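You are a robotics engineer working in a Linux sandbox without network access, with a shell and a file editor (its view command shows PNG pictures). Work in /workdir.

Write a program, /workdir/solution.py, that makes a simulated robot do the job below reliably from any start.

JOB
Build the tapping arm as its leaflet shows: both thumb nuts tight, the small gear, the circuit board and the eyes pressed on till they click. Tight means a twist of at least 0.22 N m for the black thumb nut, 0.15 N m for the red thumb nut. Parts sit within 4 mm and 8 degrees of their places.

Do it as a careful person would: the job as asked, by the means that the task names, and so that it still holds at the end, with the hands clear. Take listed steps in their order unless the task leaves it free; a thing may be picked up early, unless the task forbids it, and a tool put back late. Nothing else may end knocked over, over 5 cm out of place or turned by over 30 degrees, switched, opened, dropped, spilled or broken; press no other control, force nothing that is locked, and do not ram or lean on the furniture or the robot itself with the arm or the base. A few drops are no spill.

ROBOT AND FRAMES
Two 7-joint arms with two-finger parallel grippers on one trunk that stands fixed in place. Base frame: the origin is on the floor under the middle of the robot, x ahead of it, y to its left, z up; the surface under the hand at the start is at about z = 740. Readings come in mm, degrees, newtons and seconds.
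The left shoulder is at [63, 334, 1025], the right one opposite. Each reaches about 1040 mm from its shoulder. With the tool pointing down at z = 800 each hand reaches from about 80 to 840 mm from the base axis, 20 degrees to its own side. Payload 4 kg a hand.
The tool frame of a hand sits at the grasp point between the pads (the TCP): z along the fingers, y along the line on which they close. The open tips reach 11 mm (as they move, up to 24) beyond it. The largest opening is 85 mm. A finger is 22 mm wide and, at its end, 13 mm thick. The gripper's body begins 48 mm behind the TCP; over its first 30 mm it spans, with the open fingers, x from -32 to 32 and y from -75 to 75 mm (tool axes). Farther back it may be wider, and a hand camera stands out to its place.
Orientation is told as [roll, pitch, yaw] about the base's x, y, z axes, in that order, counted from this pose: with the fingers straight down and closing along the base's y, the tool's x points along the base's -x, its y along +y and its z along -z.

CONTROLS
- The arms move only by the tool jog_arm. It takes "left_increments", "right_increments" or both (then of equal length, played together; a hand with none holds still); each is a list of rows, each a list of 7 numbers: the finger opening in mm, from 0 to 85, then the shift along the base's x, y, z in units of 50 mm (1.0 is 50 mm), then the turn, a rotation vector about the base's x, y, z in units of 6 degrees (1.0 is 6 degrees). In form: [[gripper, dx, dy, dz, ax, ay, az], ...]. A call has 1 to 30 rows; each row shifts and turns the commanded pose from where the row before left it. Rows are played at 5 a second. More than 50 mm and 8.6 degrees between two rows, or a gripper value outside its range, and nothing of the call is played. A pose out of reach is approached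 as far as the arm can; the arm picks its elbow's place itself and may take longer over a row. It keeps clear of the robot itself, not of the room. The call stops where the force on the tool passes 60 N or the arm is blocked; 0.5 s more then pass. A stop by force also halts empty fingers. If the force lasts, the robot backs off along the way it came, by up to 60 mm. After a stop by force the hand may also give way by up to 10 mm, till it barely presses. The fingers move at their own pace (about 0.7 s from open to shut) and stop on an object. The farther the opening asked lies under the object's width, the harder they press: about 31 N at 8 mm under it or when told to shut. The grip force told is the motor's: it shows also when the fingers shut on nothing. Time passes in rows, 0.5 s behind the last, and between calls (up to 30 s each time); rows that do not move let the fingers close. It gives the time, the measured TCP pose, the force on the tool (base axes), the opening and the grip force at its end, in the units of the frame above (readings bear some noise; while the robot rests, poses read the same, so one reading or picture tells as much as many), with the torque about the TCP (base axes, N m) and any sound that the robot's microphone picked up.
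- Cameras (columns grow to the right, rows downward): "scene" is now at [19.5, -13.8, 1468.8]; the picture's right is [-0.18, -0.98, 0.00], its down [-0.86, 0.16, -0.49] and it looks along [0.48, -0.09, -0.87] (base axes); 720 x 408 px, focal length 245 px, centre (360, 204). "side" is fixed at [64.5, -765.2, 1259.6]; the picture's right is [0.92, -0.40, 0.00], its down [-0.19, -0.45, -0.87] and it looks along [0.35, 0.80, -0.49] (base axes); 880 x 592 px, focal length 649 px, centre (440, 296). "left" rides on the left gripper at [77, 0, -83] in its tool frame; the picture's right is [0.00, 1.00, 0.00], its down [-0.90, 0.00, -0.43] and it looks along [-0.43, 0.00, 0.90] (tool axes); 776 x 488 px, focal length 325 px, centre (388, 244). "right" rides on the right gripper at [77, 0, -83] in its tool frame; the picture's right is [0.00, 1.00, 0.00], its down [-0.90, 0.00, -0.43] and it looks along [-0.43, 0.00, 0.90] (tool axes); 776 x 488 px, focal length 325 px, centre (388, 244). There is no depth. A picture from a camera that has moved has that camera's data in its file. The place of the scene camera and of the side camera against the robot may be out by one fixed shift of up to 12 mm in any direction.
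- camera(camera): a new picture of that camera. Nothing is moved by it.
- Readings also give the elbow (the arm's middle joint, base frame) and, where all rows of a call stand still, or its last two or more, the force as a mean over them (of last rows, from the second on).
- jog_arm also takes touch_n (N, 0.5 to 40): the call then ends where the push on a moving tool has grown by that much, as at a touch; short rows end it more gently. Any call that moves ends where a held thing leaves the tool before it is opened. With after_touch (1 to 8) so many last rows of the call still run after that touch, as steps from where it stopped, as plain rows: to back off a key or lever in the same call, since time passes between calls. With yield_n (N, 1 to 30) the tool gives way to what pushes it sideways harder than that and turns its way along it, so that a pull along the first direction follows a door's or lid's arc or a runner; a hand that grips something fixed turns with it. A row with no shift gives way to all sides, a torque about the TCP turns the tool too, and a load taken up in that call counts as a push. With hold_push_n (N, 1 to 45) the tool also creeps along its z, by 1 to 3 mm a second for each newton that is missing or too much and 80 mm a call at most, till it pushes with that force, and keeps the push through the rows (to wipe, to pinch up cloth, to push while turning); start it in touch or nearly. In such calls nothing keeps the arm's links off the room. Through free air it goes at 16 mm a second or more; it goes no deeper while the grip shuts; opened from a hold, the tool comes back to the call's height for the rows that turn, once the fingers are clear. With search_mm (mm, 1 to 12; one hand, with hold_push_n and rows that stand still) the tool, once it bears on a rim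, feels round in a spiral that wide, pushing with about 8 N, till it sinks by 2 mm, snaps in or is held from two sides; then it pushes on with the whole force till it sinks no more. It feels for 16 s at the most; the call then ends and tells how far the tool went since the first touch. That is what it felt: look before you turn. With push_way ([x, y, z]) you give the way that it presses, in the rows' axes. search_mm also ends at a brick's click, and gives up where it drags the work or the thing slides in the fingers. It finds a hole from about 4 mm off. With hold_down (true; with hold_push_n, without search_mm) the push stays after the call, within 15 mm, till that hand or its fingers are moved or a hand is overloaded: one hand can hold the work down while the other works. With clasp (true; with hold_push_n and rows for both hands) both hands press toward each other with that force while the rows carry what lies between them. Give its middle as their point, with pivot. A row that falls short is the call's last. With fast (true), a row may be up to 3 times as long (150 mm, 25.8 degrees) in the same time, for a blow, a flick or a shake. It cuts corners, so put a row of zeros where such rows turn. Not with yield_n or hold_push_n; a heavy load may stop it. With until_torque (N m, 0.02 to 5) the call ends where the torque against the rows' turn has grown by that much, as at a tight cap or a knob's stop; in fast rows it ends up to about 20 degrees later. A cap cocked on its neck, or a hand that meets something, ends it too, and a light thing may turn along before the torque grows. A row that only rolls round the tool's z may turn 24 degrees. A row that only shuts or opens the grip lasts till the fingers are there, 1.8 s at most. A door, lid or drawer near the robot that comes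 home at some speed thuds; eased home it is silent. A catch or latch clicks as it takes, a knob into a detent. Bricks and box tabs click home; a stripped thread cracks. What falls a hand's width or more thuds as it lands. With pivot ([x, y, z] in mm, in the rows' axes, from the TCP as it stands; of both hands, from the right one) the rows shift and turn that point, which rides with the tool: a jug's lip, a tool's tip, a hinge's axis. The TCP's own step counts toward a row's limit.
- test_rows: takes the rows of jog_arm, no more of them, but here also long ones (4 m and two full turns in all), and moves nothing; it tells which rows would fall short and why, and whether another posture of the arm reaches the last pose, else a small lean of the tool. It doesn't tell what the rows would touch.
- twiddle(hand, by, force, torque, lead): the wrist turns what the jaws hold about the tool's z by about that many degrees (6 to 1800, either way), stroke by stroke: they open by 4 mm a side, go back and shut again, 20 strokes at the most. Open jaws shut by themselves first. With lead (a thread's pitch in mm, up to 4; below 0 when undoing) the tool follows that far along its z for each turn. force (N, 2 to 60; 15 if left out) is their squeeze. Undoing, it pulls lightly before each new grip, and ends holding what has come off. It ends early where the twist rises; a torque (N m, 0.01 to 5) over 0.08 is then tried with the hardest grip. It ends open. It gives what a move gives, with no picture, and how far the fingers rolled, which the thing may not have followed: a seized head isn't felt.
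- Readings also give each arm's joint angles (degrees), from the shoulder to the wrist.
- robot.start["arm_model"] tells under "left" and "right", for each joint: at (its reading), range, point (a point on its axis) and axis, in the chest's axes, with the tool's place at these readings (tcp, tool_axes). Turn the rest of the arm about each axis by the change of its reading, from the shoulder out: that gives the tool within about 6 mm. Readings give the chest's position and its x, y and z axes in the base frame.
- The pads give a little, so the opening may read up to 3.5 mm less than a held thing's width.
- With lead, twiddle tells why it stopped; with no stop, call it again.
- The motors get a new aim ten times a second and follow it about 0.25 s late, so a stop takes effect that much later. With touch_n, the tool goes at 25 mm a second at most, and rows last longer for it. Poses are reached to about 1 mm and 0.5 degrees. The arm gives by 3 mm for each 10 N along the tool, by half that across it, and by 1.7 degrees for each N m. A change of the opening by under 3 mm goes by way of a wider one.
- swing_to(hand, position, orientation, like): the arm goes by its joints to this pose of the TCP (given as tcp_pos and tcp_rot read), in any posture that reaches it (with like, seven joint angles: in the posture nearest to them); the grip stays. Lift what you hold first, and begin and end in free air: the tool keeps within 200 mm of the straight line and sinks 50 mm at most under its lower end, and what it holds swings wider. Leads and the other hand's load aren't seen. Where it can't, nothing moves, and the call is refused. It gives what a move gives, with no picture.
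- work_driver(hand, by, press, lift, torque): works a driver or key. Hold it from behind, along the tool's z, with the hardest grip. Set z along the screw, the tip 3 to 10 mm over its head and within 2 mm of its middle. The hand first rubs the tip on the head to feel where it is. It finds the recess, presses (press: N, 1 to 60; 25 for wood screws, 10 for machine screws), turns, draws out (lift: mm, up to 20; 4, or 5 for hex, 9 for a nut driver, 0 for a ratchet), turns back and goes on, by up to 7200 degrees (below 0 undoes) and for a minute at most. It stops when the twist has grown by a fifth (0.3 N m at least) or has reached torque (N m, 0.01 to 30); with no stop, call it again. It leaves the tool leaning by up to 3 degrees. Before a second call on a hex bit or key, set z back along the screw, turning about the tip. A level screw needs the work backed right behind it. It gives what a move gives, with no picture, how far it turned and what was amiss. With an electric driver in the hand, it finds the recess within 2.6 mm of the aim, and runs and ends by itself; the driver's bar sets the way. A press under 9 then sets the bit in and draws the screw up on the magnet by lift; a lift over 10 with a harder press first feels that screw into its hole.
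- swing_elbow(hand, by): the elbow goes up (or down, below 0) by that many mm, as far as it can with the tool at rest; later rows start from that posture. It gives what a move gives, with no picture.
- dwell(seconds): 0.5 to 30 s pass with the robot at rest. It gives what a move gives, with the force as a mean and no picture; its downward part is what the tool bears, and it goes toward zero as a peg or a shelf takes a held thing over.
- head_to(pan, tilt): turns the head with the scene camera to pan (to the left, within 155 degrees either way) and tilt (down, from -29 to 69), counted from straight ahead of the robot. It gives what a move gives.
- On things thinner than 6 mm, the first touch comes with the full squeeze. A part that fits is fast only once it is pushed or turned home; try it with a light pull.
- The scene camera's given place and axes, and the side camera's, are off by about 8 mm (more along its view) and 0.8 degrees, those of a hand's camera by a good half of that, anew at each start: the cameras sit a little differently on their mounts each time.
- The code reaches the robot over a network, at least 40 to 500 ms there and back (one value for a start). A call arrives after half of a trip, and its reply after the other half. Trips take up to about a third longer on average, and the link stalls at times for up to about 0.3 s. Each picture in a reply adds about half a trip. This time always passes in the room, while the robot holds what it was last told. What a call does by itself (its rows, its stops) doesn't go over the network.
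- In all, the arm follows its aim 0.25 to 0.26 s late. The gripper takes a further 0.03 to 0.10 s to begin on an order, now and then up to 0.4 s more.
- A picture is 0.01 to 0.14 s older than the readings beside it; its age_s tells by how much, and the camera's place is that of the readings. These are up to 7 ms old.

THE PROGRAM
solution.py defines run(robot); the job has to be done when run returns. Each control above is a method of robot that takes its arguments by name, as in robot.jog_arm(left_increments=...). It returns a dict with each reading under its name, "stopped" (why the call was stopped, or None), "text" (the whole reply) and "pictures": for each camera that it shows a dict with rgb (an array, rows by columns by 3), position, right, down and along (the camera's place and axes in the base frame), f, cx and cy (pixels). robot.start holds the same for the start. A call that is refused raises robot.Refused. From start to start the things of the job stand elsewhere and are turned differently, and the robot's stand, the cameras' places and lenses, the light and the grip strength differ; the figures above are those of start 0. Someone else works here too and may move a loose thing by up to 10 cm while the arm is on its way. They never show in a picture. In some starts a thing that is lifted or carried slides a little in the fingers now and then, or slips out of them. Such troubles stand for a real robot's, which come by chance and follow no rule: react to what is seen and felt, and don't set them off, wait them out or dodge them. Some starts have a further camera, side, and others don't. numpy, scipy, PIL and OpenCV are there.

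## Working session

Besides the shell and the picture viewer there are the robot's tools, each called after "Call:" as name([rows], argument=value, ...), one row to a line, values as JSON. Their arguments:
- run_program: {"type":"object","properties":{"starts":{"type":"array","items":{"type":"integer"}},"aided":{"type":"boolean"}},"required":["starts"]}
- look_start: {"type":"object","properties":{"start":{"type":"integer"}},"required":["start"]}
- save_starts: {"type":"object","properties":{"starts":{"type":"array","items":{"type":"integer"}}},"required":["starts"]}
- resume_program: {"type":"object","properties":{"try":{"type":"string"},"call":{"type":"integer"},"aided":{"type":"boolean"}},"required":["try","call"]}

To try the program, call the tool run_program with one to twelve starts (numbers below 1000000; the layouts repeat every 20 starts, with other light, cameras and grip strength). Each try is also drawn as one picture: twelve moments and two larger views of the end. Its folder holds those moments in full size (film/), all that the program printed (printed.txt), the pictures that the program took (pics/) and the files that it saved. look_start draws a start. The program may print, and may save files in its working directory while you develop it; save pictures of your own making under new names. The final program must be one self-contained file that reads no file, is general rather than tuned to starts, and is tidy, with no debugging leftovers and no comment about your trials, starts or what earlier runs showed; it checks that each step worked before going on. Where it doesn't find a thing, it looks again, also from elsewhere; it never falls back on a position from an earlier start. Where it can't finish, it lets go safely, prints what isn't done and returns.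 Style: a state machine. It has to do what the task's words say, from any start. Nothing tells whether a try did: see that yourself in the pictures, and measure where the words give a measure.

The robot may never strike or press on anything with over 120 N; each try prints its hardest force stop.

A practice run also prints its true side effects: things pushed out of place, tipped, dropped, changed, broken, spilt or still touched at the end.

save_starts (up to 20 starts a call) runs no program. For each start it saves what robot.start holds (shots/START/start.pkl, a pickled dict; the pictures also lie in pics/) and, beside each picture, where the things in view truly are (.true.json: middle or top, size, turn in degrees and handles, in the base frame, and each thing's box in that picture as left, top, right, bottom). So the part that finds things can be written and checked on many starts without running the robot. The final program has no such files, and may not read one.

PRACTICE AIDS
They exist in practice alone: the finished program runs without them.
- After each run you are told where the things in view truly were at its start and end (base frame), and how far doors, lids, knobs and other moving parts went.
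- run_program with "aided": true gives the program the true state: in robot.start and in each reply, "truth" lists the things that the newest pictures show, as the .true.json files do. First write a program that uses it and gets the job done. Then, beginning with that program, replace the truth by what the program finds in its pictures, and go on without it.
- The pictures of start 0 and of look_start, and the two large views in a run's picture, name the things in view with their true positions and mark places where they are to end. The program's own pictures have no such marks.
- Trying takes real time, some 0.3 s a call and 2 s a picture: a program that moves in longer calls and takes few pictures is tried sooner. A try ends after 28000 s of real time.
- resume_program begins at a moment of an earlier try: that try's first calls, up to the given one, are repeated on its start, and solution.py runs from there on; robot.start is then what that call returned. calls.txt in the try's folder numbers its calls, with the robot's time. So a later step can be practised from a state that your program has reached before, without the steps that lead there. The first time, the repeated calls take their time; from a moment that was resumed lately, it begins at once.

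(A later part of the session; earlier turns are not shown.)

```bash
cd /workdir && cat src/60_job.py
```

```text
# --------------------------------------------------------------------------
# The job, as a state machine: each state is a method that returns the next
# --------------------------------------------------------------------------

# Places on the bench, from its near left corner, at which each hand looks.
SIGHTS = {"left": [(120, -130), (350, -90)], "right": [(120, -720), (360, -690)]}
PATIENCE = 40
FAINT, PLAIN = 0.6, 1.0  # The merits from which a fallen part is worth a closer look, and counts as found


class Setback(Exception):
    """Something did not go as planned; the job goes on from what is known."""


class Defeat(Exception):
    """The job cannot be finished."""


class Job:
    def __init__(self, robot):
        self.link, self.place = Link(robot), Workplace()
        self.arms = {side: Arm(self.link, side) for side in SIDES}
        self.cameras = {name: Camera(name) for name in ("scene", *SIDES)}
        # The part in work, its grasp, its pose in the jaws, where it came from, and where
        # it is to be set down if it does not go to its seat.
        self.part = self.grasp = self.held = self.origin = self.spot = None
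        # How many parts are on, the new attempts since the last of them, and those with the present grasp.
        self.done = self.attempts = self.misses = 0
        self.base_checked = self.beaten = False

    def run(self, state=None):
        state = state or self.prepare
        while state:
            try:
                state = self.enter(state)
            except Exception as trouble:
                print(f"{state.__name__}: {trouble}")
                self.attempts += 1
                if self.beaten or state == self.withdraw:
                    state = self.report if state == self.withdraw else self.withdraw
                elif isinstance(trouble, Defeat) or self.attempts > PATIENCE:
                    state = self.give_up
                else:
                    state = self.recover

    def enter(self, state):
        return state()

    # ---- Means that the states share

    @property
    def arm(self):
        return self.arms[self.grasp.side]

    def loaded(self, arm):
        return self.held is not None and arm is self.arm

    def check(self, stopped):
        if stopped:
            raise Setback(stopped)

    def route(self, arm, goal, opening=0):
        load = apply(self.held, self.part.shape.bulk) if self.loaded(arm) else None
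        relief = self.place.relief(self.part.pose) if self.loaded(arm) else self.place.relief()
        return find_route(arm.side, arm.stance, goal, relief, max(arm.width, opening), load)

    def follow(self, arm, goal, opening=None):
        """Takes a hand, and what it holds, along a clear route. False if there is none."""
        route = self.route(arm, goal, opening or 0)
        if route is None or not arm.reaches(route):
            return False
        if self.loaded(arm):
            self.check(arm.move(*route, pace=15, rest=1))
        else:
            self.check(arm.move(route[0]) or arm.move(*route[1:], opening=opening, rest=1))
        return True

    def travel(self, arm, goal, opening=None):
        """The same, with the other hand out of the way, and by way of the home posture if need be."""
        for other in self.arms.values():
            if other is not arm and goal is not PARKING[arm.side]:
                self.park(other)
        if (arm.wound_up and self.held is None) or not self.follow(arm, goal, opening):
            if not self.follow(arm, HOMES[arm.side]):
                arm.shift((0, 0, max(0, 1060 - arm.stance[2])))
                self.follow(arm, HOMES[arm.side])
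            self.check(arm.swing_home())
            if not self.follow(arm, goal, opening):
                raise Setback("there is no clear way")

    def park(self, arm):
        if not arm.parked:
            self.travel(arm, PARKING[arm.side])

    def look(self, arm):
        if self.held is not None:
            self.part.pose = self.arm.tool @ self.held
        picture = self.link.call("camera", camera=arm.side)["pictures"][arm.side]
        return View(self.cameras[arm.side], picture, arm.tool, arm.width)

    def look_at(self, arm, target, distance, twist=None, aside=0.0, eyes=()):
        """A list with a view of the target, empty if the hand cannot get one."""
        stances = viewpoints(arm.side, target, distance, self.place.relief(), [self.place.face], aside, eyes)
        if twist is not None:
            stances = stances[np.abs(twist_of(arm.side, stances) - twist) < 35]
        for stance in stances[:3]:
            if self.route(arm, stance, 85):
                self.travel(arm, stance, 85 if self.held is None else None)
                return [self.look(arm)]
        return []

    def arms_near(self, point):
        """Both arms, the one that is better placed for that point first."""
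        return sorted(self.arms.values(), key=lambda arm: -SIDES[arm.side] * point[1] - 150 * (not arm.parked))

    def look_round(self, target, distance, before=()):
        """Up to three views of the target, each from another side than all before it."""
        views = []
        for arm, _ in itertools.product(self.arms_near(target), range(3)):
            if len(views) < 3:
                views += self.look_at(arm, target, distance, eyes=[view.eye for view in [*before, *views]])
        return views

    # ---- States: getting to know the workplace

    def prepare(self):
        """Both hands go up, into an elbow-up posture and out of the head's view."""
        for side, arm in self.arms.items():
            arm.move(at_height(arm.stance, HOMES[side][2]), opening=85)
            self.check(arm.swing_home() or arm.move(PARKING[side]))
        return self.overview

    def overview(self):
        for aim in (None, (0, 55), (-20, 48), (20, 48)):
            if aim:
                self.link.call("head_to", pan=aim[0], tilt=aim[1])
            picture = self.link.call("camera", camera="scene")["pictures"]["scene"]
            if self.place.read_overview(View(self.cameras["scene"], picture)):
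                return self.survey
        raise Defeat("the base, the bench or the leaflet is not to be seen")

    def survey(self):
        """Each hand's camera is calibrated on the base; then the parts are looked for in all its pictures."""
        place, views = self.place, []
        for side, arm in self.arms.items():
            own = []
            for k, twist in enumerate((60, 120, 180, 180, 240, 300)[::SIDES[side]]):
                own += self.look_at(arm, apply(place.base, (0, 0, 25)), 270, twist, 90 * (-1) ** k)
            for x, y in SIGHTS[side]:
                own += self.look_at(arm, apply(place.bench, (x, y, 0)), 330)
            if not own or not place.calibrate(own):
                raise Setback(f"the {side} hand's camera did not find the base")
            views += own
        if not place.read_room(views):
            raise Setback("the leaflet or the bench was not found again")
        place.identify(views)
        return self.choose

    def search(self):
        """Looks for parts that have been moved round their last places, then for the needed one all over the bench."""
        place = self.place
        for part in place.moved():
            lead, part.lead = part.lead, None
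            for arm in self.arms_near(lead):
                for view in self.look_at(arm, lead, 280, aside=60) if part.pose is None else []:
                    place.review(view)
                    place.identify([view])
        for twist, side in itertools.product((None, 180), SIDES):
            for x, y in [(130, -400 + 100 * SIDES[side])] + SIGHTS[side]:
                if self.part.pose is not None or self.part.askew:
                    return self.choose
                for view in self.look_at(self.arms[side], apply(place.bench, (x, y, 0)), 280, twist):
                    place.identify([view])
        self.part.askew = self.part.pose is None
        return self.choose

    def inspect(self):
        """Looks for a part that may lie anyhow: from several sides, round where it was and then all over the bench."""
        part, place = self.part, self.place
        leads = [part.lead] if part.lead is not None else [np.r_[xy, TABLE] for xy in part.refuted[-1:]]
        others = list(apply(place.bench, [(x, y, 0) for x in (100, 300) for y in (-130, -400, -670)]))
        for centre in leads + sorted(others, key=lambda point: np.linalg.norm(point - (leads + others)[0])):
            far = self.look_round(centre, 270)
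            for view in far:
                place.review(view)
            if len(far) > 1 and place.locate(far, part, centre, 220) > FAINT:
                middle = apply(part.pose, part.shape.middle)
                near = self.look_round(middle, 190, far)
                if place.locate(far[:1] + near if len(near) > 2 else far + near, part, middle, 40) > PLAIN:
                    part.lead = None
                    place.settle(near or far, part, self.link.clicked)
                    return self.choose
            part.pose = None
        raise Defeat(f"the {part.name} is not to be found")

    # ---- States: fetching a part

    def choose(self):
        """Takes the leaflet's next part and plans how to carry it, if need be by way of a free spot."""
        place = self.place
        self.grasp, self.part = None, next((part for part in place.parts if not part.fitted), None)
        if self.part is None or self.beaten:
            return self.withdraw
        done = place.parts.index(self.part)
        self.attempts, self.done = 0 if done > self.done else self.attempts + 1, max(done, self.done)
        if self.attempts > PATIENCE:
            raise Defeat(f"the {self.part.name} does not go on")
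        part = self.part = next((part for part in place.parts if part.in_the_dark), self.part)
        if part.pose is None or place.moved():
            return self.inspect if part.pose is None and part.askew else self.search
        if not part.askew:
            self.grasp, self.spot = Planner(part, place.relief(part.pose), place.seat(part)).plan(place.bench)
        return self.approach if self.grasp else self.rescue

    def approach(self):
        """Looks at the part from just above it; it may have been moved meanwhile."""
        part, grasp, arm = self.part, self.grasp, self.arm
        self.travel(arm, grasp.pick + HOVER * UP, grasp.opening)
        view, before = self.look(arm), part.pose
        found = self.place.pinpoint(view, part)
        self.place.review(view)
        if not found or self.place.moved():
            raise Setback("a part is not where it was")
        turn_ = wrap(yaw_of(part.pose) - yaw_of(before), part.kind.period) if part.kind.period else 0.0
        if np.linalg.norm(part.pose[:2, 3] - before[:2, 3]) > 6 or abs(turn_) > 10:
            return self.choose
        grasp.pick = grip_stance(grasp.grip, part.pose, grasp.pick[3] + turn_, grasp.pick[4])
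        return self.take

    def rescue(self):
        """Goes for a part that lies askew or in a tight place, with any grip that the arm can carry through."""
        part, place = self.part, self.place
        for grasp, spot, onward in Rescuer(part, place.relief(part.pose), place.seat(part)).plans(place.bench, place.relief()):
            arm = self.arms[grasp.side]
            route = self.route(arm, grasp.pick, grasp.opening)
            if route and arm.reaches(route + onward):
                self.grasp, self.spot, part.askew = grasp, spot, True
                self.travel(arm, grasp.pick + HOVER * UP, grasp.opening)
                return self.take
        part.lose()
        self.attempts += 7
        raise Setback(f"no hand can take the {part.name}")

    def take(self):
        part, grasp, arm = self.part, self.grasp, self.arm
        above = 40 if part.askew else min(part.shape.high[2] - grasp.grip.floor + 6, 30)
        self.check(arm.move(grasp.pick + (above + 10) * UP, pace=15) or arm.move(grasp.pick + above * UP, pace=5)
                   or arm.move(grasp.pick, pace=3, touch_n=5))
        arm.set_jaws(0)
        if not self.gripping():
            raise Setback(f"the jaws did not close on the {part.name}")
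        self.held, self.origin = centred(inverse(arm.tool) @ part.pose, grasp.grip), part.pose
        self.misses, self.base_checked = 0, False
        self.link.sounds.clear()
        return self.ease_out if part.askew else self.carry

    def gripping(self):
        return (-9 if self.part.askew else -4) < self.arm.width - self.grasp.grip.width < 4 and self.arm.width > 2

    def ease_out(self):
        """What lay askew may be caught on something, so it is lifted by feel."""
        arm, start, points = self.arm, self.arm.stance, apply(self.part.pose, self.part.shape.bulk)
        rise = max(0, (self.place.relief(self.part.pose).heights(points, 3) - points[:, 2]).max()) + 10
        for _ in range(3):
            stopped = arm.move(start + rise * UP, pace=4, touch_n=6)
            if not stopped:
                return self.carry
            if arm.width < 2:
                raise Setback(stopped)
            if arm.force > 6:
                break
        arm.move(start, pace=3)
        self.held = None
        raise Setback(f"the {self.part.name} is caught")

    # ---- States: putting it on

    def goal(self):
        return self.place.seat(self.part) if self.spot is None else self.spot

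    def target(self):
        """The stance that brings the held part to its goal."""
        if self.part.askew and self.spot is not None:
            return self.grasp.place
        return delivery(self.part.kind, self.held, self.goal(), self.grasp.place[3])

    def gap(self):
        return self.arm.stance[2] - self.target()[2]

    def entry(self):
        return self.part.step.entry if self.spot is None else self.part.socket

    def carry(self):
        part = self.part
        if self.spot is None or not part.askew:
            stance = best_delivery(self.grasp, part.kind, self.held, self.goal(), self.place.relief(part.pose))
            if stance is not None:
                self.grasp.place = stance
            elif self.spot is None:
                return self.take_back
        self.travel(self.arm, self.target() + (self.entry() + ABOVE_ENTRY) * UP)
        return self.align if self.spot is None else self.set_down

    def take_back(self):
        """The part goes back to where it was, to be taken anew."""
        self.spot, self.grasp.place = self.origin, self.grasp.pick
        self.part.failures.append(self.grasp)
        return self.carry

    def set_down(self):
        self.arm.shift((0, 0, -self.gap() - 5), pace=1.5, touch_n=3)
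        if self.part.socket:
            self.sink(10)
        return self.release

    def measure(self):
        """Measures the part in the jaws, and its seat, in one picture. None if the base is not where it was."""
        part, place, arm = self.part, self.place, self.arm
        view = self.look(arm)
        place.track_held(view, part, arm.tool, self.grasp.grip)
        self.held = inverse(arm.tool) @ part.pose
        if not place.track_base(view) and not self.base_checked:
            return None
        if part.step.parent != "base":
            place.track_fitted(view, place.part(part.step.parent))
        return view

    def align(self):
        if self.measure() is None:
            return self.find_base
        self.check(self.arm.home_in(self.target() + (self.entry() + 4) * UP, touch_n=5))
        return self.lower

    def find_base(self):
        """Looks at the base from farther off."""
        self.rise(ABOVE_ENTRY + 50)
        for twist in (None, 100, 260):
            for view in self.look_at(self.arm, self.place.base[:3, 3], 330, twist):
                if self.place.find_base(view):
                    self.base_checked = True
                    return self.carry
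        raise Defeat("the base is not to be found")

    def sink(self, to_gap, leeway=2.5):
        """Goes down to that gap or till the part touches; where it stops short, it feels for the way in."""
        for feel in (True, True, False):
            self.arm.shift((0, 0, max(to_gap - 12, -4) - self.gap()), pace=1.5, touch_n=3)
            if self.gap() <= to_gap or self.link.clicked:
                return
            if feel:
                self.arm.push(6, search_mm=min(3 + 2 * max(self.misses, 0), 8))
        if self.gap() > to_gap + leeway:
            raise Setback(f"the {self.part.name} stopped {self.gap():.1f} mm short")

    def lower(self):
        self.link.sounds.clear()
        if self.part.name == "tapper":
            return self.thread_through
        self.sink(self.part.step.rest[1] + 1.5)
        return self.release if self.link.clicked else self.verify

    def thread_through(self):
        """The tapper goes into the forearm's hole, swings the forearm over the cup, and goes down into that."""
        arm = self.arm
        self.sink(48)
        error = apply(self.place.base, (*CUP, 0)) - (arm.tool @ self.held)[:3, 3]
        self.check(arm.shift((*error[:2], 0), pace=1))
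        self.sink(5, leeway=5)
        return self.verify

    def verify(self):
        """Before the jaws open: the part has to be seen at its seat."""
        part, step = self.part, self.part.step
        view = self.measure()
        if view is None:
            return self.find_base
        error = (part.pose - self.goal())[:3, 3] - (0, 0, np.clip(self.gap(), *step.rest))
        if np.linalg.norm(np.cross(error, unit(part.pose[:3, 3] - view.eye))) > (6 if part.name == "tapper" else 3.5):
            raise Setback(f"the {part.name} is not at its seat")
        return self.regrip if step.clicks or step.thread else self.release

    def regrip(self):
        """A part that has slid down between the pads is taken anew where it rests, before it is pressed or turned."""
        part, arm, grip = self.part, self.arm, self.grasp.grip
        slide = arm.stance[2] - grip_stance(grip, part.pose, *arm.stance[3:])[2]
        if slide > 3.5:
            arm.set_jaws(grip.width + PLAY_AT_PLACE)
            arm.shift((0, 0, 1 - slide), pace=1.5, touch_n=4)
            arm.set_jaws(0)
            self.held = inverse(arm.tool) @ part.pose
        return self.press if part.step.clicks else self.tighten

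    def press(self):
        for newtons in (6, 10, 14, 18, 22, 26):
            if not self.link.clicked:
                self.arm.push(newtons, rows=4, yield_n=3)
        self.arm.push(1)
        if not self.link.clicked:
            raise Setback(f"the {self.part.name} did not click")
        return self.release

    def tighten(self):
        """Turns the nut down till it is tight. One that binds early, or never takes, comes off again."""
        step, arm = self.part.step, self.arm
        needed, rolled, tight = 360 * step.thread / step.lead, 0.0, False
        for _ in range(10):
            if not tight and rolled < needed + 900:
                reply = self.link.call("twiddle", hand=arm.side, by=720, torque=step.torque, lead=step.lead)
                rolled += abs(reply["fingers rolled"])
                tight = "torque asked for" in (reply["stopped"] or "")
        if tight and (needed - rolled) * step.lead / 360 < 2.5:
            return self.release
        if tight:
            self.link.call("twiddle", hand=arm.side, by=-min(rolled + 360, 1800), lead=-step.lead)
        arm.set_jaws(0)
        raise Setback(f"the {step.name} did not take its thread")

    def release(self):
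        part, arm = self.part, self.arm
        arm.set_jaws(max(arm.width, self.grasp.grip.width + PLAY_AT_PLACE))
        if self.spot is None and part.step.clicks and not self.link.clicked:
            arm.set_jaws(0)
            raise Setback(f"the {part.name} came off again")
        part.pose, self.held = pose(self.goal()[:3, 3], yaw=yaw_of(arm.tool @ self.held)), None
        if self.spot is None:
            part.fitted, part.askew = True, False
        elif part.askew:
            part.lose(fallen=True)
        self.check(arm.shift((0, 0, HOVER), pace=12))
        return self.confirm if part.fitted else self.choose

    def confirm(self):
        """The part has to have stayed at its seat; it is looked at from other sides if that is in doubt.
        One that has clicked or is tight cannot have left it."""
        part, place, arm = self.part, self.place, self.arm
        for twist in (None, 180, 90, 270):
            for view in self.look_at(arm, part.pose[:3, 3], 200, twist) if twist else [self.look(arm)]:
                if (place.track_base(view) or place.find_base(view)) and place.track_fitted(view, part):
                    return self.choose
        if part.step.clicks or part.step.thread:
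            return self.choose
        part.lose(fallen=True)
        raise Setback(f"the {part.name} has not stayed at its seat")

    # ---- States: setbacks and the end

    def rise(self, above_entry):
        self.arm.shift((0, 0, max(0, self.entry() + above_entry - self.gap())), pace=8)

    def recover(self):
        """Gets the hand clear, and goes on with what it holds or begins the part anew."""
        if self.place.rough:
            return self.prepare if self.place.base is None else self.overview
        if self.grasp is None:
            return self.choose
        part, arm = self.part, self.arm
        if self.held is not None and arm.width > 2:
            self.rise(ABOVE_ENTRY)
            self.misses += 1
            return self.carry if self.misses <= (4 if part.name == "tapper" else 1) and self.gripping() else self.take_back
        if self.held is not None:
            part.pose, self.held = arm.tool @ self.held, None
            part.lose(fallen=True)
            arm.shift((0, 0, HOVER))
        else:
            part.failures.append(self.grasp)
            if part.askew and part.pose is not None:
                part.lose()
            arm.set_jaws(max(arm.width, self.grasp.opening))
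            arm.shift((0, 0, 30))
        return self.choose

    def give_up(self):
        self.beaten = True
        if self.held is None or self.arm.width < 2:
            return self.withdraw
        self.rise(ABOVE_ENTRY)
        return self.take_back

    def withdraw(self):
        """Both hands go clear; what one of them still holds is first lowered onto whatever is under it."""
        for arm in self.arms.values():
            if arm.opening == 0:
                if arm.width > 3:
                    arm.shift((0, 0, TABLE - arm.stance[2]), pace=3, touch_n=3)
                arm.set_jaws(arm.width + PLAY_AT_PLACE)
                arm.shift((0, 0, HOVER))
        self.held = None
        for arm in self.arms.values():
            self.park(arm)
        return self.report

    def report(self):
        missing = [part.name for part in self.place.parts if not part.fitted]
        print("Not done: " + ", ".join(missing) if missing else "The tapping arm is built.")


def run(robot):
    Job(robot).run()
```

```bash
cd /workdir && cat src/58_place.py
```

```text
# --------------------------------------------------------------------------
# What is known of the workplace, and how pictures add to it
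# --------------------------------------------------------------------------

LIKELY = 0.45  # The agreement of colours from which a thing counts as found
CLEAR, SHARP = 0.22, 0.38  # The share of its edges that has to show with its colours, and without them
ON_A_LEVEL = (3, 3, 0, 0, 0, 5)
UNKNOWN_THINGS = Shape([box(BENCH_DEPTH + 40, 1500, 0, 100, "wood", (BENCH_DEPTH / 2, -730))])


class Part:
    """A part of the kit. Its pose is None while it is not known where it is. It is `askew`
    unless it is known to stand upright on a level."""

    def __init__(self, step):
        self.step, self.name, self.kind = step, step.name, KINDS[step.name]
        self.shape, self.colour = self.kind.shape, self.kind.shape.solids[0].colour
        self.pose = self.lead = None
        self.refuted, self.failures = [], []
        self.askew = self.fitted = False

    @property
    def socket(self):
        """How deep it stands in its block."""
        return 35 if self.name == "tapper" and not self.askew else 0

    @property
    def foot(self):
        return TABLE + (5 if self.socket else 0)

    @property
    def in_the_dark(self):
        """Whether it may stand up from the bench at an unknown place."""
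        return self.pose is None and (self.askew or self.name == "tapper")

    def lose(self, fallen=False):
        """It is not where it was; that place is the lead for the search."""
        self.lead, self.pose, self.fitted = apply(self.pose, self.shape.middle), None, False
        self.lead[2] = min(self.lead[2], TABLE + 20)
        self.refuted += [] if fallen else [self.lead[:2]]
        self.askew |= fallen or len(self.refuted) > 2

    def trust(self, T):
        """Less for a place where it has been sought in vain."""
        return 0.7 ** sum(np.linalg.norm(apply(T, self.shape.middle)[:2] - place) < 8 for place in self.refuted)


class Workplace:
    def __init__(self):
        self.bench = self.leaflet = self.base = self.block = None
        self.parts = [Part(step) for step in STEPS]
        self.rough = True

    def part(self, name):
        return next(part for part in self.parts if part.name == name)

    def moved(self):
        """The parts that are gone from their places, and have not been sought yet."""
        return [part for part in self.parts if part.lead is not None and not part.askew]

    def has_seat(self, part):
        return all(other.fitted for other in self.parts[:self.parts.index(part)])

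    def seat(self, part):
        """The upright pose of a part under the mouth of its guide."""
        step, height = part.step, TABLE
        parent = self.base if step.parent == "base" else self.part(step.parent).pose
        mouth = parent @ shifted(step.seat, (0, 0, step.entry))
        while step.parent != "base":
            height, step = height + step.seat[2, 3], self.part(step.parent).step
        return pose((*mouth[:2, 3], height + step.seat[2, 3]), yaw=yaw_of(mouth))

    def things(self, *without):
        """Shapes and poses of the loose things on the bench."""
        found = [(part.shape, part.pose) for part in self.parts] + [(BASE, self.base), (BLOCK, self.block)]
        return [(shape, T) for shape, T in found if T is not None and not any(T is other for other in without)]

    @property
    def face(self):
        return FACE, self.leaflet @ FACE_ON_LEAFLET

    @property
    def fixtures(self):
        return [(SURROUNDINGS, self.bench), (LEAFLET, self.leaflet)]

    def screens(self, *without):
        """All that may hide something from a camera."""
        return self.things(*without) + [self.face]

    def relief(self, *without):
        bodies = self.things(*without) + self.fixtures
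        if self.rough:
            bodies += [(LEAFLET, shifted(self.leaflet, (-20, y, 0))) for y in (-20, 20)]
        if self.rough or any(part.in_the_dark for part in self.parts):
            bodies.append((UNKNOWN_THINGS, self.bench))
        return Relief(bodies)

    def move_base(self, T):
        for part in self.parts:
            if part.fitted:
                part.pose = T @ inverse(self.base) @ part.pose
        self.base = T

    def read_overview(self, view):
        """Finds base, bench and leaflet roughly, in a picture of the whole bench."""
        if not learn_wood([view], (500, 0), 330):
            return False
        found = [match([view], BASE, T, 45, 180) for T in patches([view], BASE, TABLE, (150, -500), (950, 500), 3)]
        base_score, base = max(found, key=lambda option: option[0], default=(0, None))
        if base_score < 0.6:
            return False
        _, bench = match([view], BENCH, pose(base[:3, 3] + [-200, 400, 0]), 300, 0)
        bench_score, bench = match([view], BENCH, bench, 40, 0, probes=border_probes)
        behind_base = shifted(bench, (385, -380, 0)) @ FACE_ON_LEAFLET
        face_score, face = match([view], FACE, behind_base, 35, 6, [(BASE, base)], probes=border_probes)
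        self.base, self.bench, self.leaflet = base, bench, face @ inverse(FACE_ON_LEAFLET)
        return min(bench_score, face_score) > 0.2

    def calibrate(self, views):
        """Finds the base and the camera's place on its mount, from one hand's pictures of the base."""
        camera, guess, corners = views[0].camera, self.base, BASE.solids[0].corners[4:]
        camera.mount = pose()
        if not learn_wood(views, guess[:2, 3], 250):
            return False
        views = [view for view in views if verdict([view], BASE, guess)[1] > 0.5]
        found = [(view, *match([view], BASE, guess, 36, 5, depth=True)) for view in views]
        found = [(view, view.project(apply(T, corners))) for view, score, T in found if score > LIKELY]
        if len(found) < 3:
            return False

        def misfit(x):
            camera.mount = nudged(pose(), x[6:])
            errors = [view.project(apply(nudged(guess, x[:6]), corners)) - pixels for view, pixels in found]
            return np.r_[np.ravel(errors) / 2, x / [30, 30, 1e-3, 1e-3, 1e-3, 5, 5, 5, 8, 0.6, 0.6, 0.6]]

        x = np.zeros(12)
        for _ in range(3):
            rates = np.array([misfit(x + step) - misfit(x) for step in 1e-3 * np.eye(12)]).T / 1e-3
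            x = x - np.linalg.lstsq(rates, misfit(x), rcond=None)[0]
        camera.mount = nudged(pose(), x[6:])
        fit = fit_edges([view for view, _ in found], BASE, nudged(guess, x[:6]), (3, 3, 0, 0, 0, 1),
                        reaches=(6, 5, 4, 4, 3, 3, 2, 2, 2, 1.5, 1.5, 1.5), mount_freedom=(4, 4, 8, 0.5, 0.5, 0.5))
        if fit.support < CLEAR:
            return False
        if self.rough:
            shift = fit.pose[:3, 3] - guess[:3, 3]
            self.bench, self.leaflet = shifted(self.bench, shift), shifted(self.leaflet, shift)
        self.base = fit.pose
        return True

    def read_room(self, views):
        """Finds leaflet and bench exactly."""
        others = [(BASE, self.base)]
        face_score, face = match(views, *self.face, 25, 3, others, probes=border_probes)
        bench_score, bench = match(views, BENCH, self.bench, 30, 0, others + [(FACE, face)], probes=border_probes)
        if min(face_score, bench_score) > 0.3:
            self.leaflet, self.bench, self.rough = face @ inverse(FACE_ON_LEAFLET), bench, False
        return not self.rough

    def candidates(self, views, part):
        """Scores and poses of what might be that part."""
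        shape, others, corner = part.shape, self.screens(), self.bench[:2, 3]
        screens, taken = [self.face, (PLATE_ONLY, self.base)], Relief(self.things(self.block) + self.fixtures)
        count = 6 if part.colour in ("white", "black") else 4
        for guess in patches(views, shape, part.foot, corner + [0, -980], corner + [BENCH_DEPTH, 0], count, screens, taken):
            best = best_views(views, shape, guess, others, 3)
            if best:
                score, T = match(best[:1], shape, guess, 0.6 * shape.radius + 5, part.kind.period / 2, others)
                score = score > 0.3 and np.mean([match([view], shape, T, 3.9, 0, others)[0] for view in best])
                if score > 0.3 and part.socket:
                    score *= ramp(match(best, BLOCK, shifted(T, (0, 0, TABLE - part.foot)), 2, 45, self.screens(self.block))[0], 0, 0.5)
                if score > 0.3 and not taken.heights(T[:3, 3], 3):
                    fit = fit_lying(best[0], part.kind, T, others)
                    yield math.sqrt(score * fit.support), fit.pose

    def identify(self, views):
        """Looks for the parts whose places are not known. No two of them get the same place."""
        missing = [part for part in self.parts if part.pose is None and not part.askew]
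        places, options = [], {}
        for name, part in {part.name: part for part in missing}.items():
            for score, T in self.candidates(views, part):
                if score < 0.4:
                    continue
                near = [np.linalg.norm(T[:2, 3] - place) < 12 for place in places]
                if not any(near):
                    places.append(T[:2, 3])
                key = name, (near + [True]).index(True)
                score *= part.trust(T)
                options[key] = max(options.get(key, (0, None)), (score, T), key=lambda option: option[0])
        table = np.array([[options.get((part.name, k), (0,))[0] for k in range(len(places))] for part in missing])
        for row, column in zip(*linear_sum_assignment(table.reshape(len(missing), len(places)), maximize=True)):
            if table[row, column] > 0:
                missing[row].pose, missing[row].lead = options[missing[row].name, column][1], None
        tapper = self.part("tapper")
        if tapper in missing and tapper.pose is not None:
            self.block = match(views, BLOCK, pose((*tapper.pose[:2, 3], TABLE)), 2, 45, self.screens(self.block))[1]

    def locate(self, views, part, around, reach):
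        """Gives a part that may lie anyhow its likeliest pose within reach of a place, and tells its merit."""
        part.pose = None
        hunt = Hunt(views, part.shape, self)
        found = [hunt.improved(hunt.scattered(middle)) for middle in hunt.heaps(around, reach, 3)]
        if self.has_seat(part) and np.linalg.norm(self.seat(part)[:2, 3] - around[:2]) < reach:
            merit, T = hunt.improved(np.array([shifted(self.seat(part), (0, 0, z)) for z in part.step.rest]), 0.3)
            found.append((merit + 0.6 * (part.name == "tapper"), T))  # Little of the tapper shows at its seat
        merit, part.pose = max(found, key=lambda option: option[0] * part.trust(option[1]), default=(0, None))
        return merit

    def settle(self, views, part, clicked):
        """Sees whether the part so found is at its seat or stands upright on the bench or the plate."""
        shape, T, others = part.shape, part.pose, self.screens(part.pose)
        if part.kind.two_sided and T[2, 2] < 0:
            part.pose = T = T @ pose(2 * shape.middle * [0, 0, 1], turn([180, 0, 0]))
        if self.has_seat(part) and (clicked if part.step.clicks else not part.step.thread):
            seat = self.seat(part)
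            angle, period = yaw_of(T) - yaw_of(seat), part.kind.period
            seat = turned(seat, period * round(angle / period) if period else angle)
            error = np.linalg.norm(apply(seat, shape.corners) - apply(T, shape.corners), axis=1).max()
            if error < (10 if part.step.clicks else 3 + np.linalg.norm(shape.high - shape.low) / 30):
                part.pose, part.fitted, part.askew = seat, True, False
                return
        relief, middle = Relief(self.things(T)), apply(T, shape.middle)
        for level in (TABLE, TABLE + PLATE) if tilt_of(T) < 20 and part.name != "tapper" else ():
            flat = pose((*middle[:2], level), yaw=yaw_of(T)) @ pose(-shape.middle * [1, 1, 0])
            ground = np.maximum(relief.heights(apply(flat, shape.bulk), 0), TABLE)
            if np.abs(apply(flat - T, shape.corners)[:, 2]).max() < 5.5 and np.abs(ground - level).max() < 1:
                part.pose, part.askew = fit_edges(views, shape, flat, ON_A_LEVEL, others).pose, False

    def review(self, view):
        """Notes the loose parts that are gone from where the view shows their places."""
        for part in self.parts:
            if part.pose is not None and not part.fitted and not part.askew:
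                others = self.screens(part.pose, self.block)
                near = np.linalg.norm(view.eye - part.pose[:3, 3]) < 260
                if near and verdict([view], part.shape, part.pose, others)[1] > 0.9:
                    if (match([view], part.shape, part.pose, 4.5, 0, others)[0] < 0.15
                            and fit_lying(view, part.kind, part.pose, others).support < SHARP):
                        part.lose()

    def pinpoint(self, view, part):
        """Measures a loose part in a picture from close by. False if it is not about where it was."""
        others = self.screens(part.pose, self.block)
        score, T = match([view], part.shape, part.pose, 10, 12 if part.kind.period else 0, others)
        twins = [twin for twin in self.parts
                 if twin is not part and twin.colour == part.colour and twin.kind.teeth and part.kind.teeth]
        fit, *rivals = (fit_lying(view, each.kind, T if score > 0.3 else part.pose, others) for each in [part] + twins)
        if fit.support > max([CLEAR if score > 0.3 else SHARP] + [rival.support for rival in rivals]):
            part.pose = fit.pose
            return True
        for each in [part] + twins if score > 0.3 else [part]:
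            if each.pose is not None and not each.fitted:
                each.lose()
        return False

    def track_base(self, view):
        """Brings the base's pose up to date from a picture from close by."""
        firm = [(BASE, self.base)] + [(part.shape, part.pose) for part in self.parts
                                      if part.fitted and part.step.parent == "base" and not part.kind.teeth]
        whole = Assembly([(shape, inverse(self.base) @ T) for shape, T in firm])
        fit = fit_edges([view], whole, self.base, (2, 2, 0, 0, 0, 1), self.screens(*(T for _, T in firm)),
                        trials=nudges(x=(0, -3, 3), y=(0, -3, 3)), reaches=(6, 4, 3, 2, 2, 1.5, 1.5))
        if fit.support > 0.25:
            self.move_base(fit.pose)
        return fit.support > 0.25

    def find_base(self, view):
        """The like from farther off, for a base that has been moved."""
        before = self.base
        score, T = match([view], BASE, before, 130, 45, [self.face])
        self.move_base(T)
        if score > 0.3 and self.track_base(view):
            return True
        self.move_base(before)
        return False

    def track_fitted(self, view, part):
        """The like for a part that has been put on; the forearm may swing and droop, the tapper lean."""
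        axes, freedom, trials = pose(), (1.5, 1.5, 0.2, 0, 0, 3), nudges(yaw=tooth_turns(part.kind))
        if part.name == "forearm":
            axes, freedom = pose((-37.5, 0, 7)), (0.5, 0.5, 0.5, 1, 3, 6)
            trials = nudges(yaw=(0, -2, 2, -4, 4, -7, 7), pitch=(0, 3, -3))
        elif part.name == "tapper":
            axes, freedom, trials = pose((0, 0, 60)), (2, 2, 0.5, 3, 3, 0), nudges(x=(0, -2, 2), y=(0, -2, 2))
        others = self.screens(part.pose)
        fit = fit_edges([view], part.shape, part.pose, freedom, others, axes, trials)
        found = fit.support + 0.2 * verdict([view], part.shape, fit.pose, others)[0] > 0.32
        if found:
            part.pose = fit.pose
        return found

    def track_held(self, view, part, tool, grip):
        """The like for the part in the jaws, which may have slid down between the pads."""
        pinch, fits = tool @ pose((0, 0, tip_reach(grip.width) - 8)), []
        for slide in (0, 4.5, 7, 9.5, 12):
            T, play = shifted(part.pose, (0, 0, -slide)), 0.3 if slide else 1.0
            freedom = play, 0.3, 1.3 - 0.8 * play, 0.5, 5 if part.askew else 2, 10 if part.kind.teeth else 1
            trials = nudges(x=(0,) if slide else (0, -2, 2), yaw=tooth_turns(part.kind),
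                            pitch=(0, -3, 3, -6, 6) if part.askew else (0,))
            fits.append(fit_edges([view], part.shape, T, freedom, (), inverse(T) @ pinch, trials))
        best = max(fits, key=lambda fit: fit.support)
        if best.support > CLEAR:
            part.pose = best.pose
        return best.support > CLEAR


def tooth_turns(kind):
    """Turns that between them bring a toothed outline near to any position of its teeth."""
    return list(np.linspace(-180, 180, 4, endpoint=False) / kind.teeth) if kind.teeth else [0.0]


def fit_lying(view, kind, T, others):
    """The best fit of a part that lies about at T, whichever way round."""
    turns = tooth_turns(kind) + ([180] if kind.period == 360 else [])
    trials = nudges(x=(0, -1.5, 1.5), y=(0, -1.5, 1.5))
    fits = [fit_edges([view], kind.shape, turned(T, turn_), ON_A_LEVEL, others, trials=trials) for turn_ in turns]
    return max(fits, key=lambda fit: fit.count + 200 * verdict([view], kind.shape, fit.pose, others)[0])
```

```bash
cd /workdir && cat src/00_head.py src/20_kit.py src/40_arm.py
```

```text
import contextlib
import dataclasses
import functools
import itertools
import math
import re

import cv2
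import numpy as np
from scipy.optimize import linear_sum_assignment
from scipy.spatial.transform import Rotation


# --------------------------------------------------------------------------
# The kit and the workplace. Every shape stands on z = 0 of its own frame.
# --------------------------------------------------------------------------

TABLE = 740.0
PLATE = 18.0
POST, FORK, SOCKET, CUP = (-65, 20), (5, 20), (80, 47.7), (90, -40)
MOTOR_BAY, BATTERY_BAY = (-65, -17), (12, -40)
POST_TOP = 92.0


def cradle(at, length, width, gap, top, wall=2.7):
    stub = (length - gap) / 2
    ends = [box(wall, width + 2 * wall, PLATE, top, "black", (at[0] + s * (length + wall) / 2, at[1]))
            for s in (-1, 1)]
    return ends + [box(stub, wall, PLATE, top, "black",
                       (at[0] + s * (gap + stub) / 2, at[1] + r * (width + wall) / 2))
                   for s in (-1, 1) for r in (-1, 1)]


BASE = Shape([
    box(239.4, 139.5, 0.5, 17.4, "grey", edges="tb"),
    cylinder(7.8, PLATE, 89, "steel", POST, "s"), cylinder(6, 89, POST_TOP, "steel", POST, ""),
    box(9.2, 31.4, PLATE, 57.3, "black", FORK),
    *(box(9.2, 4.6, 57.3, 66, "black", (FORK[0], FORK[1] + s * 13.4)) for s in (-1, 1)),
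    box(43, 14, PLATE, 22, "black", SOCKET), cylinder(31.9, PLATE, 33.5, "purple", (89.5, -39.8)),
    *cradle(MOTOR_BAY, 41.7, 21.7, 22.7, 25.8), *cradle(BATTERY_BAY, 49.7, 27.7, 26.6, 24.9)], step=2.0)

PLATE_ONLY = Shape(BASE.solids[:1])

LEAFLET = Shape([box(197 - front, 420, 0, min(265, (front + 3) / 0.545), "paper", (front / 2, 0))
                 for front in range(0, 147, 3)])
FACE = Shape([box(302, 420, -1, 0, "paper", (151, 0), "t")], step=4.0)
FACE_ON_LEAFLET = pose((-96, 0, 0), turn([0, -61.4, 0]))

BLOCK = Shape([box(36, 36, 0, 40, "brown")], [(circle(6), 40)])

# What stands round the bench, seen from the bench's near left corner.
BENCH_DEPTH = 486
BENCH = Shape([box(BENCH_DEPTH, 1500, -1, 0, "wood", (BENCH_DEPTH / 2, -750), "t")], step=6.0)
SURROUNDINGS = Shape([
    box(430, 600, 0, 88, "white", (255, 324)), cylinder(206, 0, 188, "green", (245, 200)),
    box(430, 300, 0, 340, "white", (255, 520)), box(180, 700, 0, 92, "black", (396, -1146)),
    box(180, 600, 0, 112, "black", (396, -1186)), box(60, 600, 0, 520, "white", (460, -1236)),
    box(230, 600, 0, 10, "black", (148, -1146)), box(100, 2600, 0, 900, "white", (BENCH_DEPTH + 50, -400))])


class Grip:
    """Jaws `width` apart at `point`, closing along `across` (None: any way), their tips
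    `floor` above the part's underside and moved `aside` along the pads. A grip that is
    not `firm` only serves to get the part out of a tight place."""

    def __init__(self, width, floor, across=None, point=(0, 0), aside=0.0, firm=True):
        self.width, self.floor, self.across, self.firm = width, floor, across, firm
        self.point, self.aside = np.array(point, float), aside


class Kind:
    """A sort of part. It serves as well after a turn by `period` (0: any turn), and if it
    is `two_sided`, upside down."""

    def __init__(self, shape, period, grips, teeth=0, two_sided=False):
        self.shape, self.period, self.grips = shape, period, grips
        self.teeth, self.two_sided = teeth, two_sided


def washer(diameter, height, hole, colour, floor):
    shape = Shape([cylinder(diameter, 0, height, colour)], [(circle(hole), z) for z in (0, height)], 1.0)
    return Kind(shape, 0, [Grip(diameter, floor)], two_sided=True)


def toothed(outline, height, hole, colour, width, floor):
    radii = np.hypot(*outline.T)
    body = cylinder(1.6 * radii.max() + 0.4 * radii.min(), 0, height, colour, edges="")
    shape = Shape([body], [(circle(hole), z) for z in (0, height)], 1.0, outline)
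    return Kind(shape, 0, [Grip(width, floor)], len(outline) // 4, two_sided=True)


KINDS = {
    "motor": Kind(Shape([box(40, 20, 0, 25, "blue"), cylinder(12, 25, 27, "steel", edges="t"),
                         cylinder(5, 27, 39, "steel", edges="ts"), box(30, 20.2, 7, 18, "white", edges="")], step=1.0),
                  180, [Grip(40, 10, 0), Grip(20, 10, 90)]),
    "battery": Kind(Shape([box(48, 26, 0, 19, "yellow"), box(38, 18, 18.9, 19.1, "black", edges="")],
                          [(rectangle(38, 18), 19)], 1.0),
                    180, [Grip(26, 8.5, 90), Grip(48, 8.5, 0)]),
    "board": Kind(Shape([box(50, 26, 6.5, 8.3, "green", edges="t"), box(50, 26, 0, 6.5, "black", edges="bs"),
                         box(44, 15, -0.1, 0.1, "green", edges=""), box(12, 12, 8.3, 9.7, "black", edges="t"),
                         *(cylinder(5, 8.3, 12, "white", (s * 16, 0), "") for s in (-1, 1))],
                        [(rectangle(44, 15), 0)], 1.0),
                  180, [Grip(26, 2, 90), *(Grip(50, 2, 0, aside=aside) for aside in (0, 7, -7))]),
    "small gear": toothed(star(18, 12.1, 9.8, 0.3, 0.3), 13, 2.6, "red", 21, 3),
    "spacer": washer(21, 29, 4.4, "orange", 14),
    "big gear": toothed(star(42, 27.3, 24.9, 0.3, 0.3), 10, 4.35, "white", 51, 2),
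    "upper arm": Kind(Shape([box(110, 20, 0, 13, "teal"), *(cylinder(28, 0, 13, "teal", (s * 55, 0)) for s in (-1, 1)),
                             cylinder(6, 13, 38, "steel", (55, 0), "s")],
                            [(circle(4.6, (-55, 0)), z) for z in (0, 13)], 1.0),
                      360, [Grip(20, 2, 90, (-27, 0)), Grip(20, 2, 90, (-8, 0)), Grip(20, 2, 90, (25, 0), firm=False),
                            Grip(28, 2, 90, (-55, 0), firm=False), Grip(6, 16, None, (55, 0), firm=False)]),
    "ring": washer(24, 9, 4.4, "brass", 2),
    "black nut": toothed(star(8, 17, 13.9, 0.23, 0.37), 14, 4.4, "black", 34, 3),
    "forearm": Kind(Shape([box(75, 20, 0, 14, "white"), cylinder(26, 0, 14, "white", (-37.5, 0)),
                           cylinder(25, 0, 14, "white", (37.5, 0)), box(18, 52, 0, 13, "white", (7.5, 0)),
                           cylinder(22.4, 13.9, 14.1, "purple", (37.5, 0), ""),
                           *(cylinder(4.5, 13, 20, "steel", (7.5, s * 17), "") for s in (-1, 1))],
                          [(circle(r, (x, 0)), z) for r, x in ((3.4, -37.5), (5.5, 37.5)) for z in (0, 14)]
                          + [(circle(11.2, (37.5, 0)), 14)], 1.0),
                    360, [Grip(20, 2, 90, (-15.4, 0)), Grip(52, 2, 90, (7.5, 0)),
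                          *(Grip(18, 2, 0, (7.5, s * 24), firm=False) for s in (-1, 1)),
                          *(Grip(25.5, 2, 90, (s * 40, 0), firm=False) for s in (-1, 1))]),
    "tapper": Kind(Shape([cylinder(16, 66, 90, "purple"), cylinder(10, 12, 66, "steel", edges="s"),
                          cylinder(7, 0, 12, "steel", edges="")], step=1.0),
                   0, [Grip(16, 70)]),
    "red nut": toothed(star(8, 13, 10.7, 0.22, 0.34), 12, 3.4, "red", 26, 3),
    "eye": Kind(Shape([cylinder(17, 0, 8, "white", edges="bs"), cylinder(13, 8, 12.5, "white", edges=""),
                       cylinder(9.4, 12.5, 13.4, "black", edges="t")], step=1.0), 0, [Grip(17, 2.5)]),
}


@dataclasses.dataclass(eq=False)
class Step:
    """A part and its seat on its parent. Its guide begins `entry` above the seat. It is pressed
    till it `clicks`, or its thread takes `thread` above the seat and is turned up to `torque`."""

    name: str
    parent: str
    seat: np.ndarray
    entry: float
    clicks: bool = False
    thread: float = 0.0
    lead: float = 0.0
    torque: float = 0.0

    @property
    def rest(self):
        """Between which heights above its seat the part comes to rest when it is just lowered."""
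        return self.thread, self.entry - 3 if self.clicks else self.thread


STEPS = [
    Step("battery", "base", pose((*BATTERY_BAY, PLATE)), 7),
    Step("motor", "base", pose((*MOTOR_BAY, PLATE)), 7.5),
    Step("board", "base", pose((*SOCKET, PLATE)), 3.5, clicks=True),
    Step("small gear", "motor", pose((0, 0, 27.5)), 11.5, clicks=True),
    Step("spacer", "base", pose((*POST, PLATE)), 74),
    Step("big gear", "base", pose((*POST, 47)), 45),
    Step("upper arm", "base", pose((POST[0] + 55, POST[1], 57.5)), 34.5),
    Step("ring", "base", pose((*POST, 71)), 21),
    Step("black nut", "base", pose((*POST, 80)), 12, thread=7, lead=1.25, torque=0.3),
    Step("forearm", "upper arm", pose((55, 0, 13.3), yaw=-53.13) @ pose((37.5, 0, 0)), 25),
    Step("tapper", "forearm", pose((37.5, 0, -52)), 66),
    Step("red nut", "upper arm", pose((55, 0, 27.5)), 10.5, thread=6, lead=1.0, torque=0.21),
    Step("eye", "forearm", pose((7.5, 17, 14)), 6, clicks=True),
    Step("eye", "forearm", pose((7.5, -17, 14)), 6, clicks=True),
]


# --------------------------------------------------------------------------
# Moving an arm
# --------------------------------------------------------------------------

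HOMES = {side: unwound(side, (370, 330 * sign, 1130, 70 * sign, 0)) for side, sign in SIDES.items()}
PARKING = {side: unwound(side, (260, 620 * sign, 1100, 100 * sign, 0)) for side, sign in SIDES.items()}


class Arm:
    """One arm. Every move starts from the measured pose, so no error builds up."""

    def __init__(self, link, side):
        self.link, self.side = link, side
        self.opening = min(85.0, self.width)

    def reading(self, name):
        return self.link.readings[f"{self.side}_{name}"]

    @property
    def width(self):
        return self.reading("width")

    @property
    def tool(self):
        axes = Rotation.from_euler("xyz", self.reading("tcp_rot"), degrees=True).as_matrix()
        return pose(self.reading("tcp_pos"), axes * [-1, 1, -1])

    @property
    def stance(self):
        stance = stance_of(self.tool, 0.0)
        twist = 180 - SIDES[self.side] * self.reading("joint angles")[6]
        return stance_of(self.tool, stance[3] + twist - twist_of(self.side, stance))

    @property
    def parked(self):
        return np.linalg.norm((self.stance - PARKING[self.side])[:3]) < 20

    @property
    def force(self):
        return np.linalg.norm(self.reading("ft_force"))

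    @property
    def wound_up(self):
        """Whether the arm has drifted far from its elbow-up posture."""
        return np.abs(self.reading("joint angles"))[[0, 2, 4]].max() > 95

    def waypoints(self, stances, pace):
        """Poses along straight legs through the stances; long legs ease in and out."""
        poses, start = [self.tool], self.stance
        for end in stances:
            askew = turn_between(tool_pose(start), poses[-1])
            angle = np.hypot(*(end - start)[3:]) + np.linalg.norm(askew)
            count = max(1, math.ceil(np.linalg.norm((end - start)[:3]) / pace), math.ceil(angle / 7.8))
            eased = pace > 15 and count > 1
            shares = np.cumsum([0.3, 0.7] + [1] * (count - 1) + [0.7, 0.3] if eased else [1] * count)
            for share in shares / shares[-1]:
                stance = start + (end - start) * share
                poses.append(pose(stance[:3], turn(askew * (1 - share)) @ tool_axes(stance)))
            start = end
        return poses[1:]

    def rows(self, poses):
        return [np.r_[self.opening, (b[:3, 3] - a[:3, 3]) / 50, turn_between(a, b) / 6].tolist()
                for a, b in zip([self.tool] + poses, poses)]

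    def reaches(self, stances):
        poses = self.waypoints(stances, 40)
        rows = self.rows(poses[::-math.ceil(len(poses) / 30)][::-1])
        try:
            return "fall short" not in self.link.call("test_rows", **{f"{self.side}_increments": rows})["text"]
        except self.link.robot.Refused:
            return False

    def play(self, rows, **options):
        """Plays the rows; tells why they stopped, if they did."""
        for k in range(0, len(rows), 30):
            chunk = [[float(value) for value in row] for row in rows[k:k + 30]]
            stopped = self.link.call("jog_arm", **{f"{self.side}_increments": chunk}, **options)["stopped"]
            if stopped:
                return stopped
        return None

    def still(self, count=1):
        return [[self.opening, 0, 0, 0, 0, 0, 0]] * count

    def move(self, *stances, opening=None, pace=40.0, rest=0, **options):
        if opening is not None:
            self.opening = float(np.clip(opening, 0, 85))
        stopped = self.play(self.rows(self.waypoints(stances, pace)) + self.still(rest), **options)
        error = np.abs(self.stance - stances[-1])
        return stopped or ("the hand fell short" if error[:3].max() > 6 or error[4] > 4 else None)

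    def shift(self, by, pace=20.0, **options):
        """A plain shift that leaves the hand's turn alone."""
        count = max(1, math.ceil(np.linalg.norm(by) / pace))
        return self.play([[self.opening, *np.divide(by, 50 * count), 0, 0, 0]] * count, **options)

    def home_in(self, stance, tolerance=0.4, tries=4, **options):
        """Repeats a small move until the hand stands right, seen from above."""
        for _ in range(tries):
            stopped = self.move(stance, pace=8, **options)
            if stopped or np.hypot(*(self.stance - stance)[:2]) < tolerance:
                return stopped
        return None

    def swing_home(self):
        """From free air into an elbow-up posture in front of the shoulder."""
        yaw, sign = wrap(float(HOMES[self.side][3])), SIDES[self.side]
        for x, y, z in (0, 0, 0), (0, -120, 0), (40, 0, 100), (-60, -60, 60), (0, 80, 100):
            with contextlib.suppress(self.link.robot.Refused):
                return self.link.call("swing_to", hand=self.side, position=(HOMES[self.side][:3] + [x, sign * y, z]).tolist(),
                                      orientation=[0, 0, yaw], like=[0, 0, 0, 90, 0, 90, 110])["stopped"]
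        return None

    def set_jaws(self, opening):
        self.opening = float(np.clip(opening, 0, 85))
        self.play(self.still(2))

    def push(self, newtons, rows=5, **options):
        return self.play(self.still(rows), hold_push_n=newtons, push_way=[0, 0, -1], **options)


class Link:
    """The robot, its newest readings, and the sounds that it has heard."""

    def __init__(self, robot):
        self.robot, self.readings, self.sounds = robot, dict(robot.start), []

    @property
    def clicked(self):
        """Whether a part has clicked home, and has not come off since."""
        return [sound for sound in self.sounds if sound in ("snap", "pop")][-1:] == ["snap"]

    def call(self, control, **arguments):
        reply = getattr(self.robot, control)(**arguments)
        self.readings.update(reply)
        self.sounds += re.findall("[a-z]+", str(reply.get("heard") or ""))
        return reply
```

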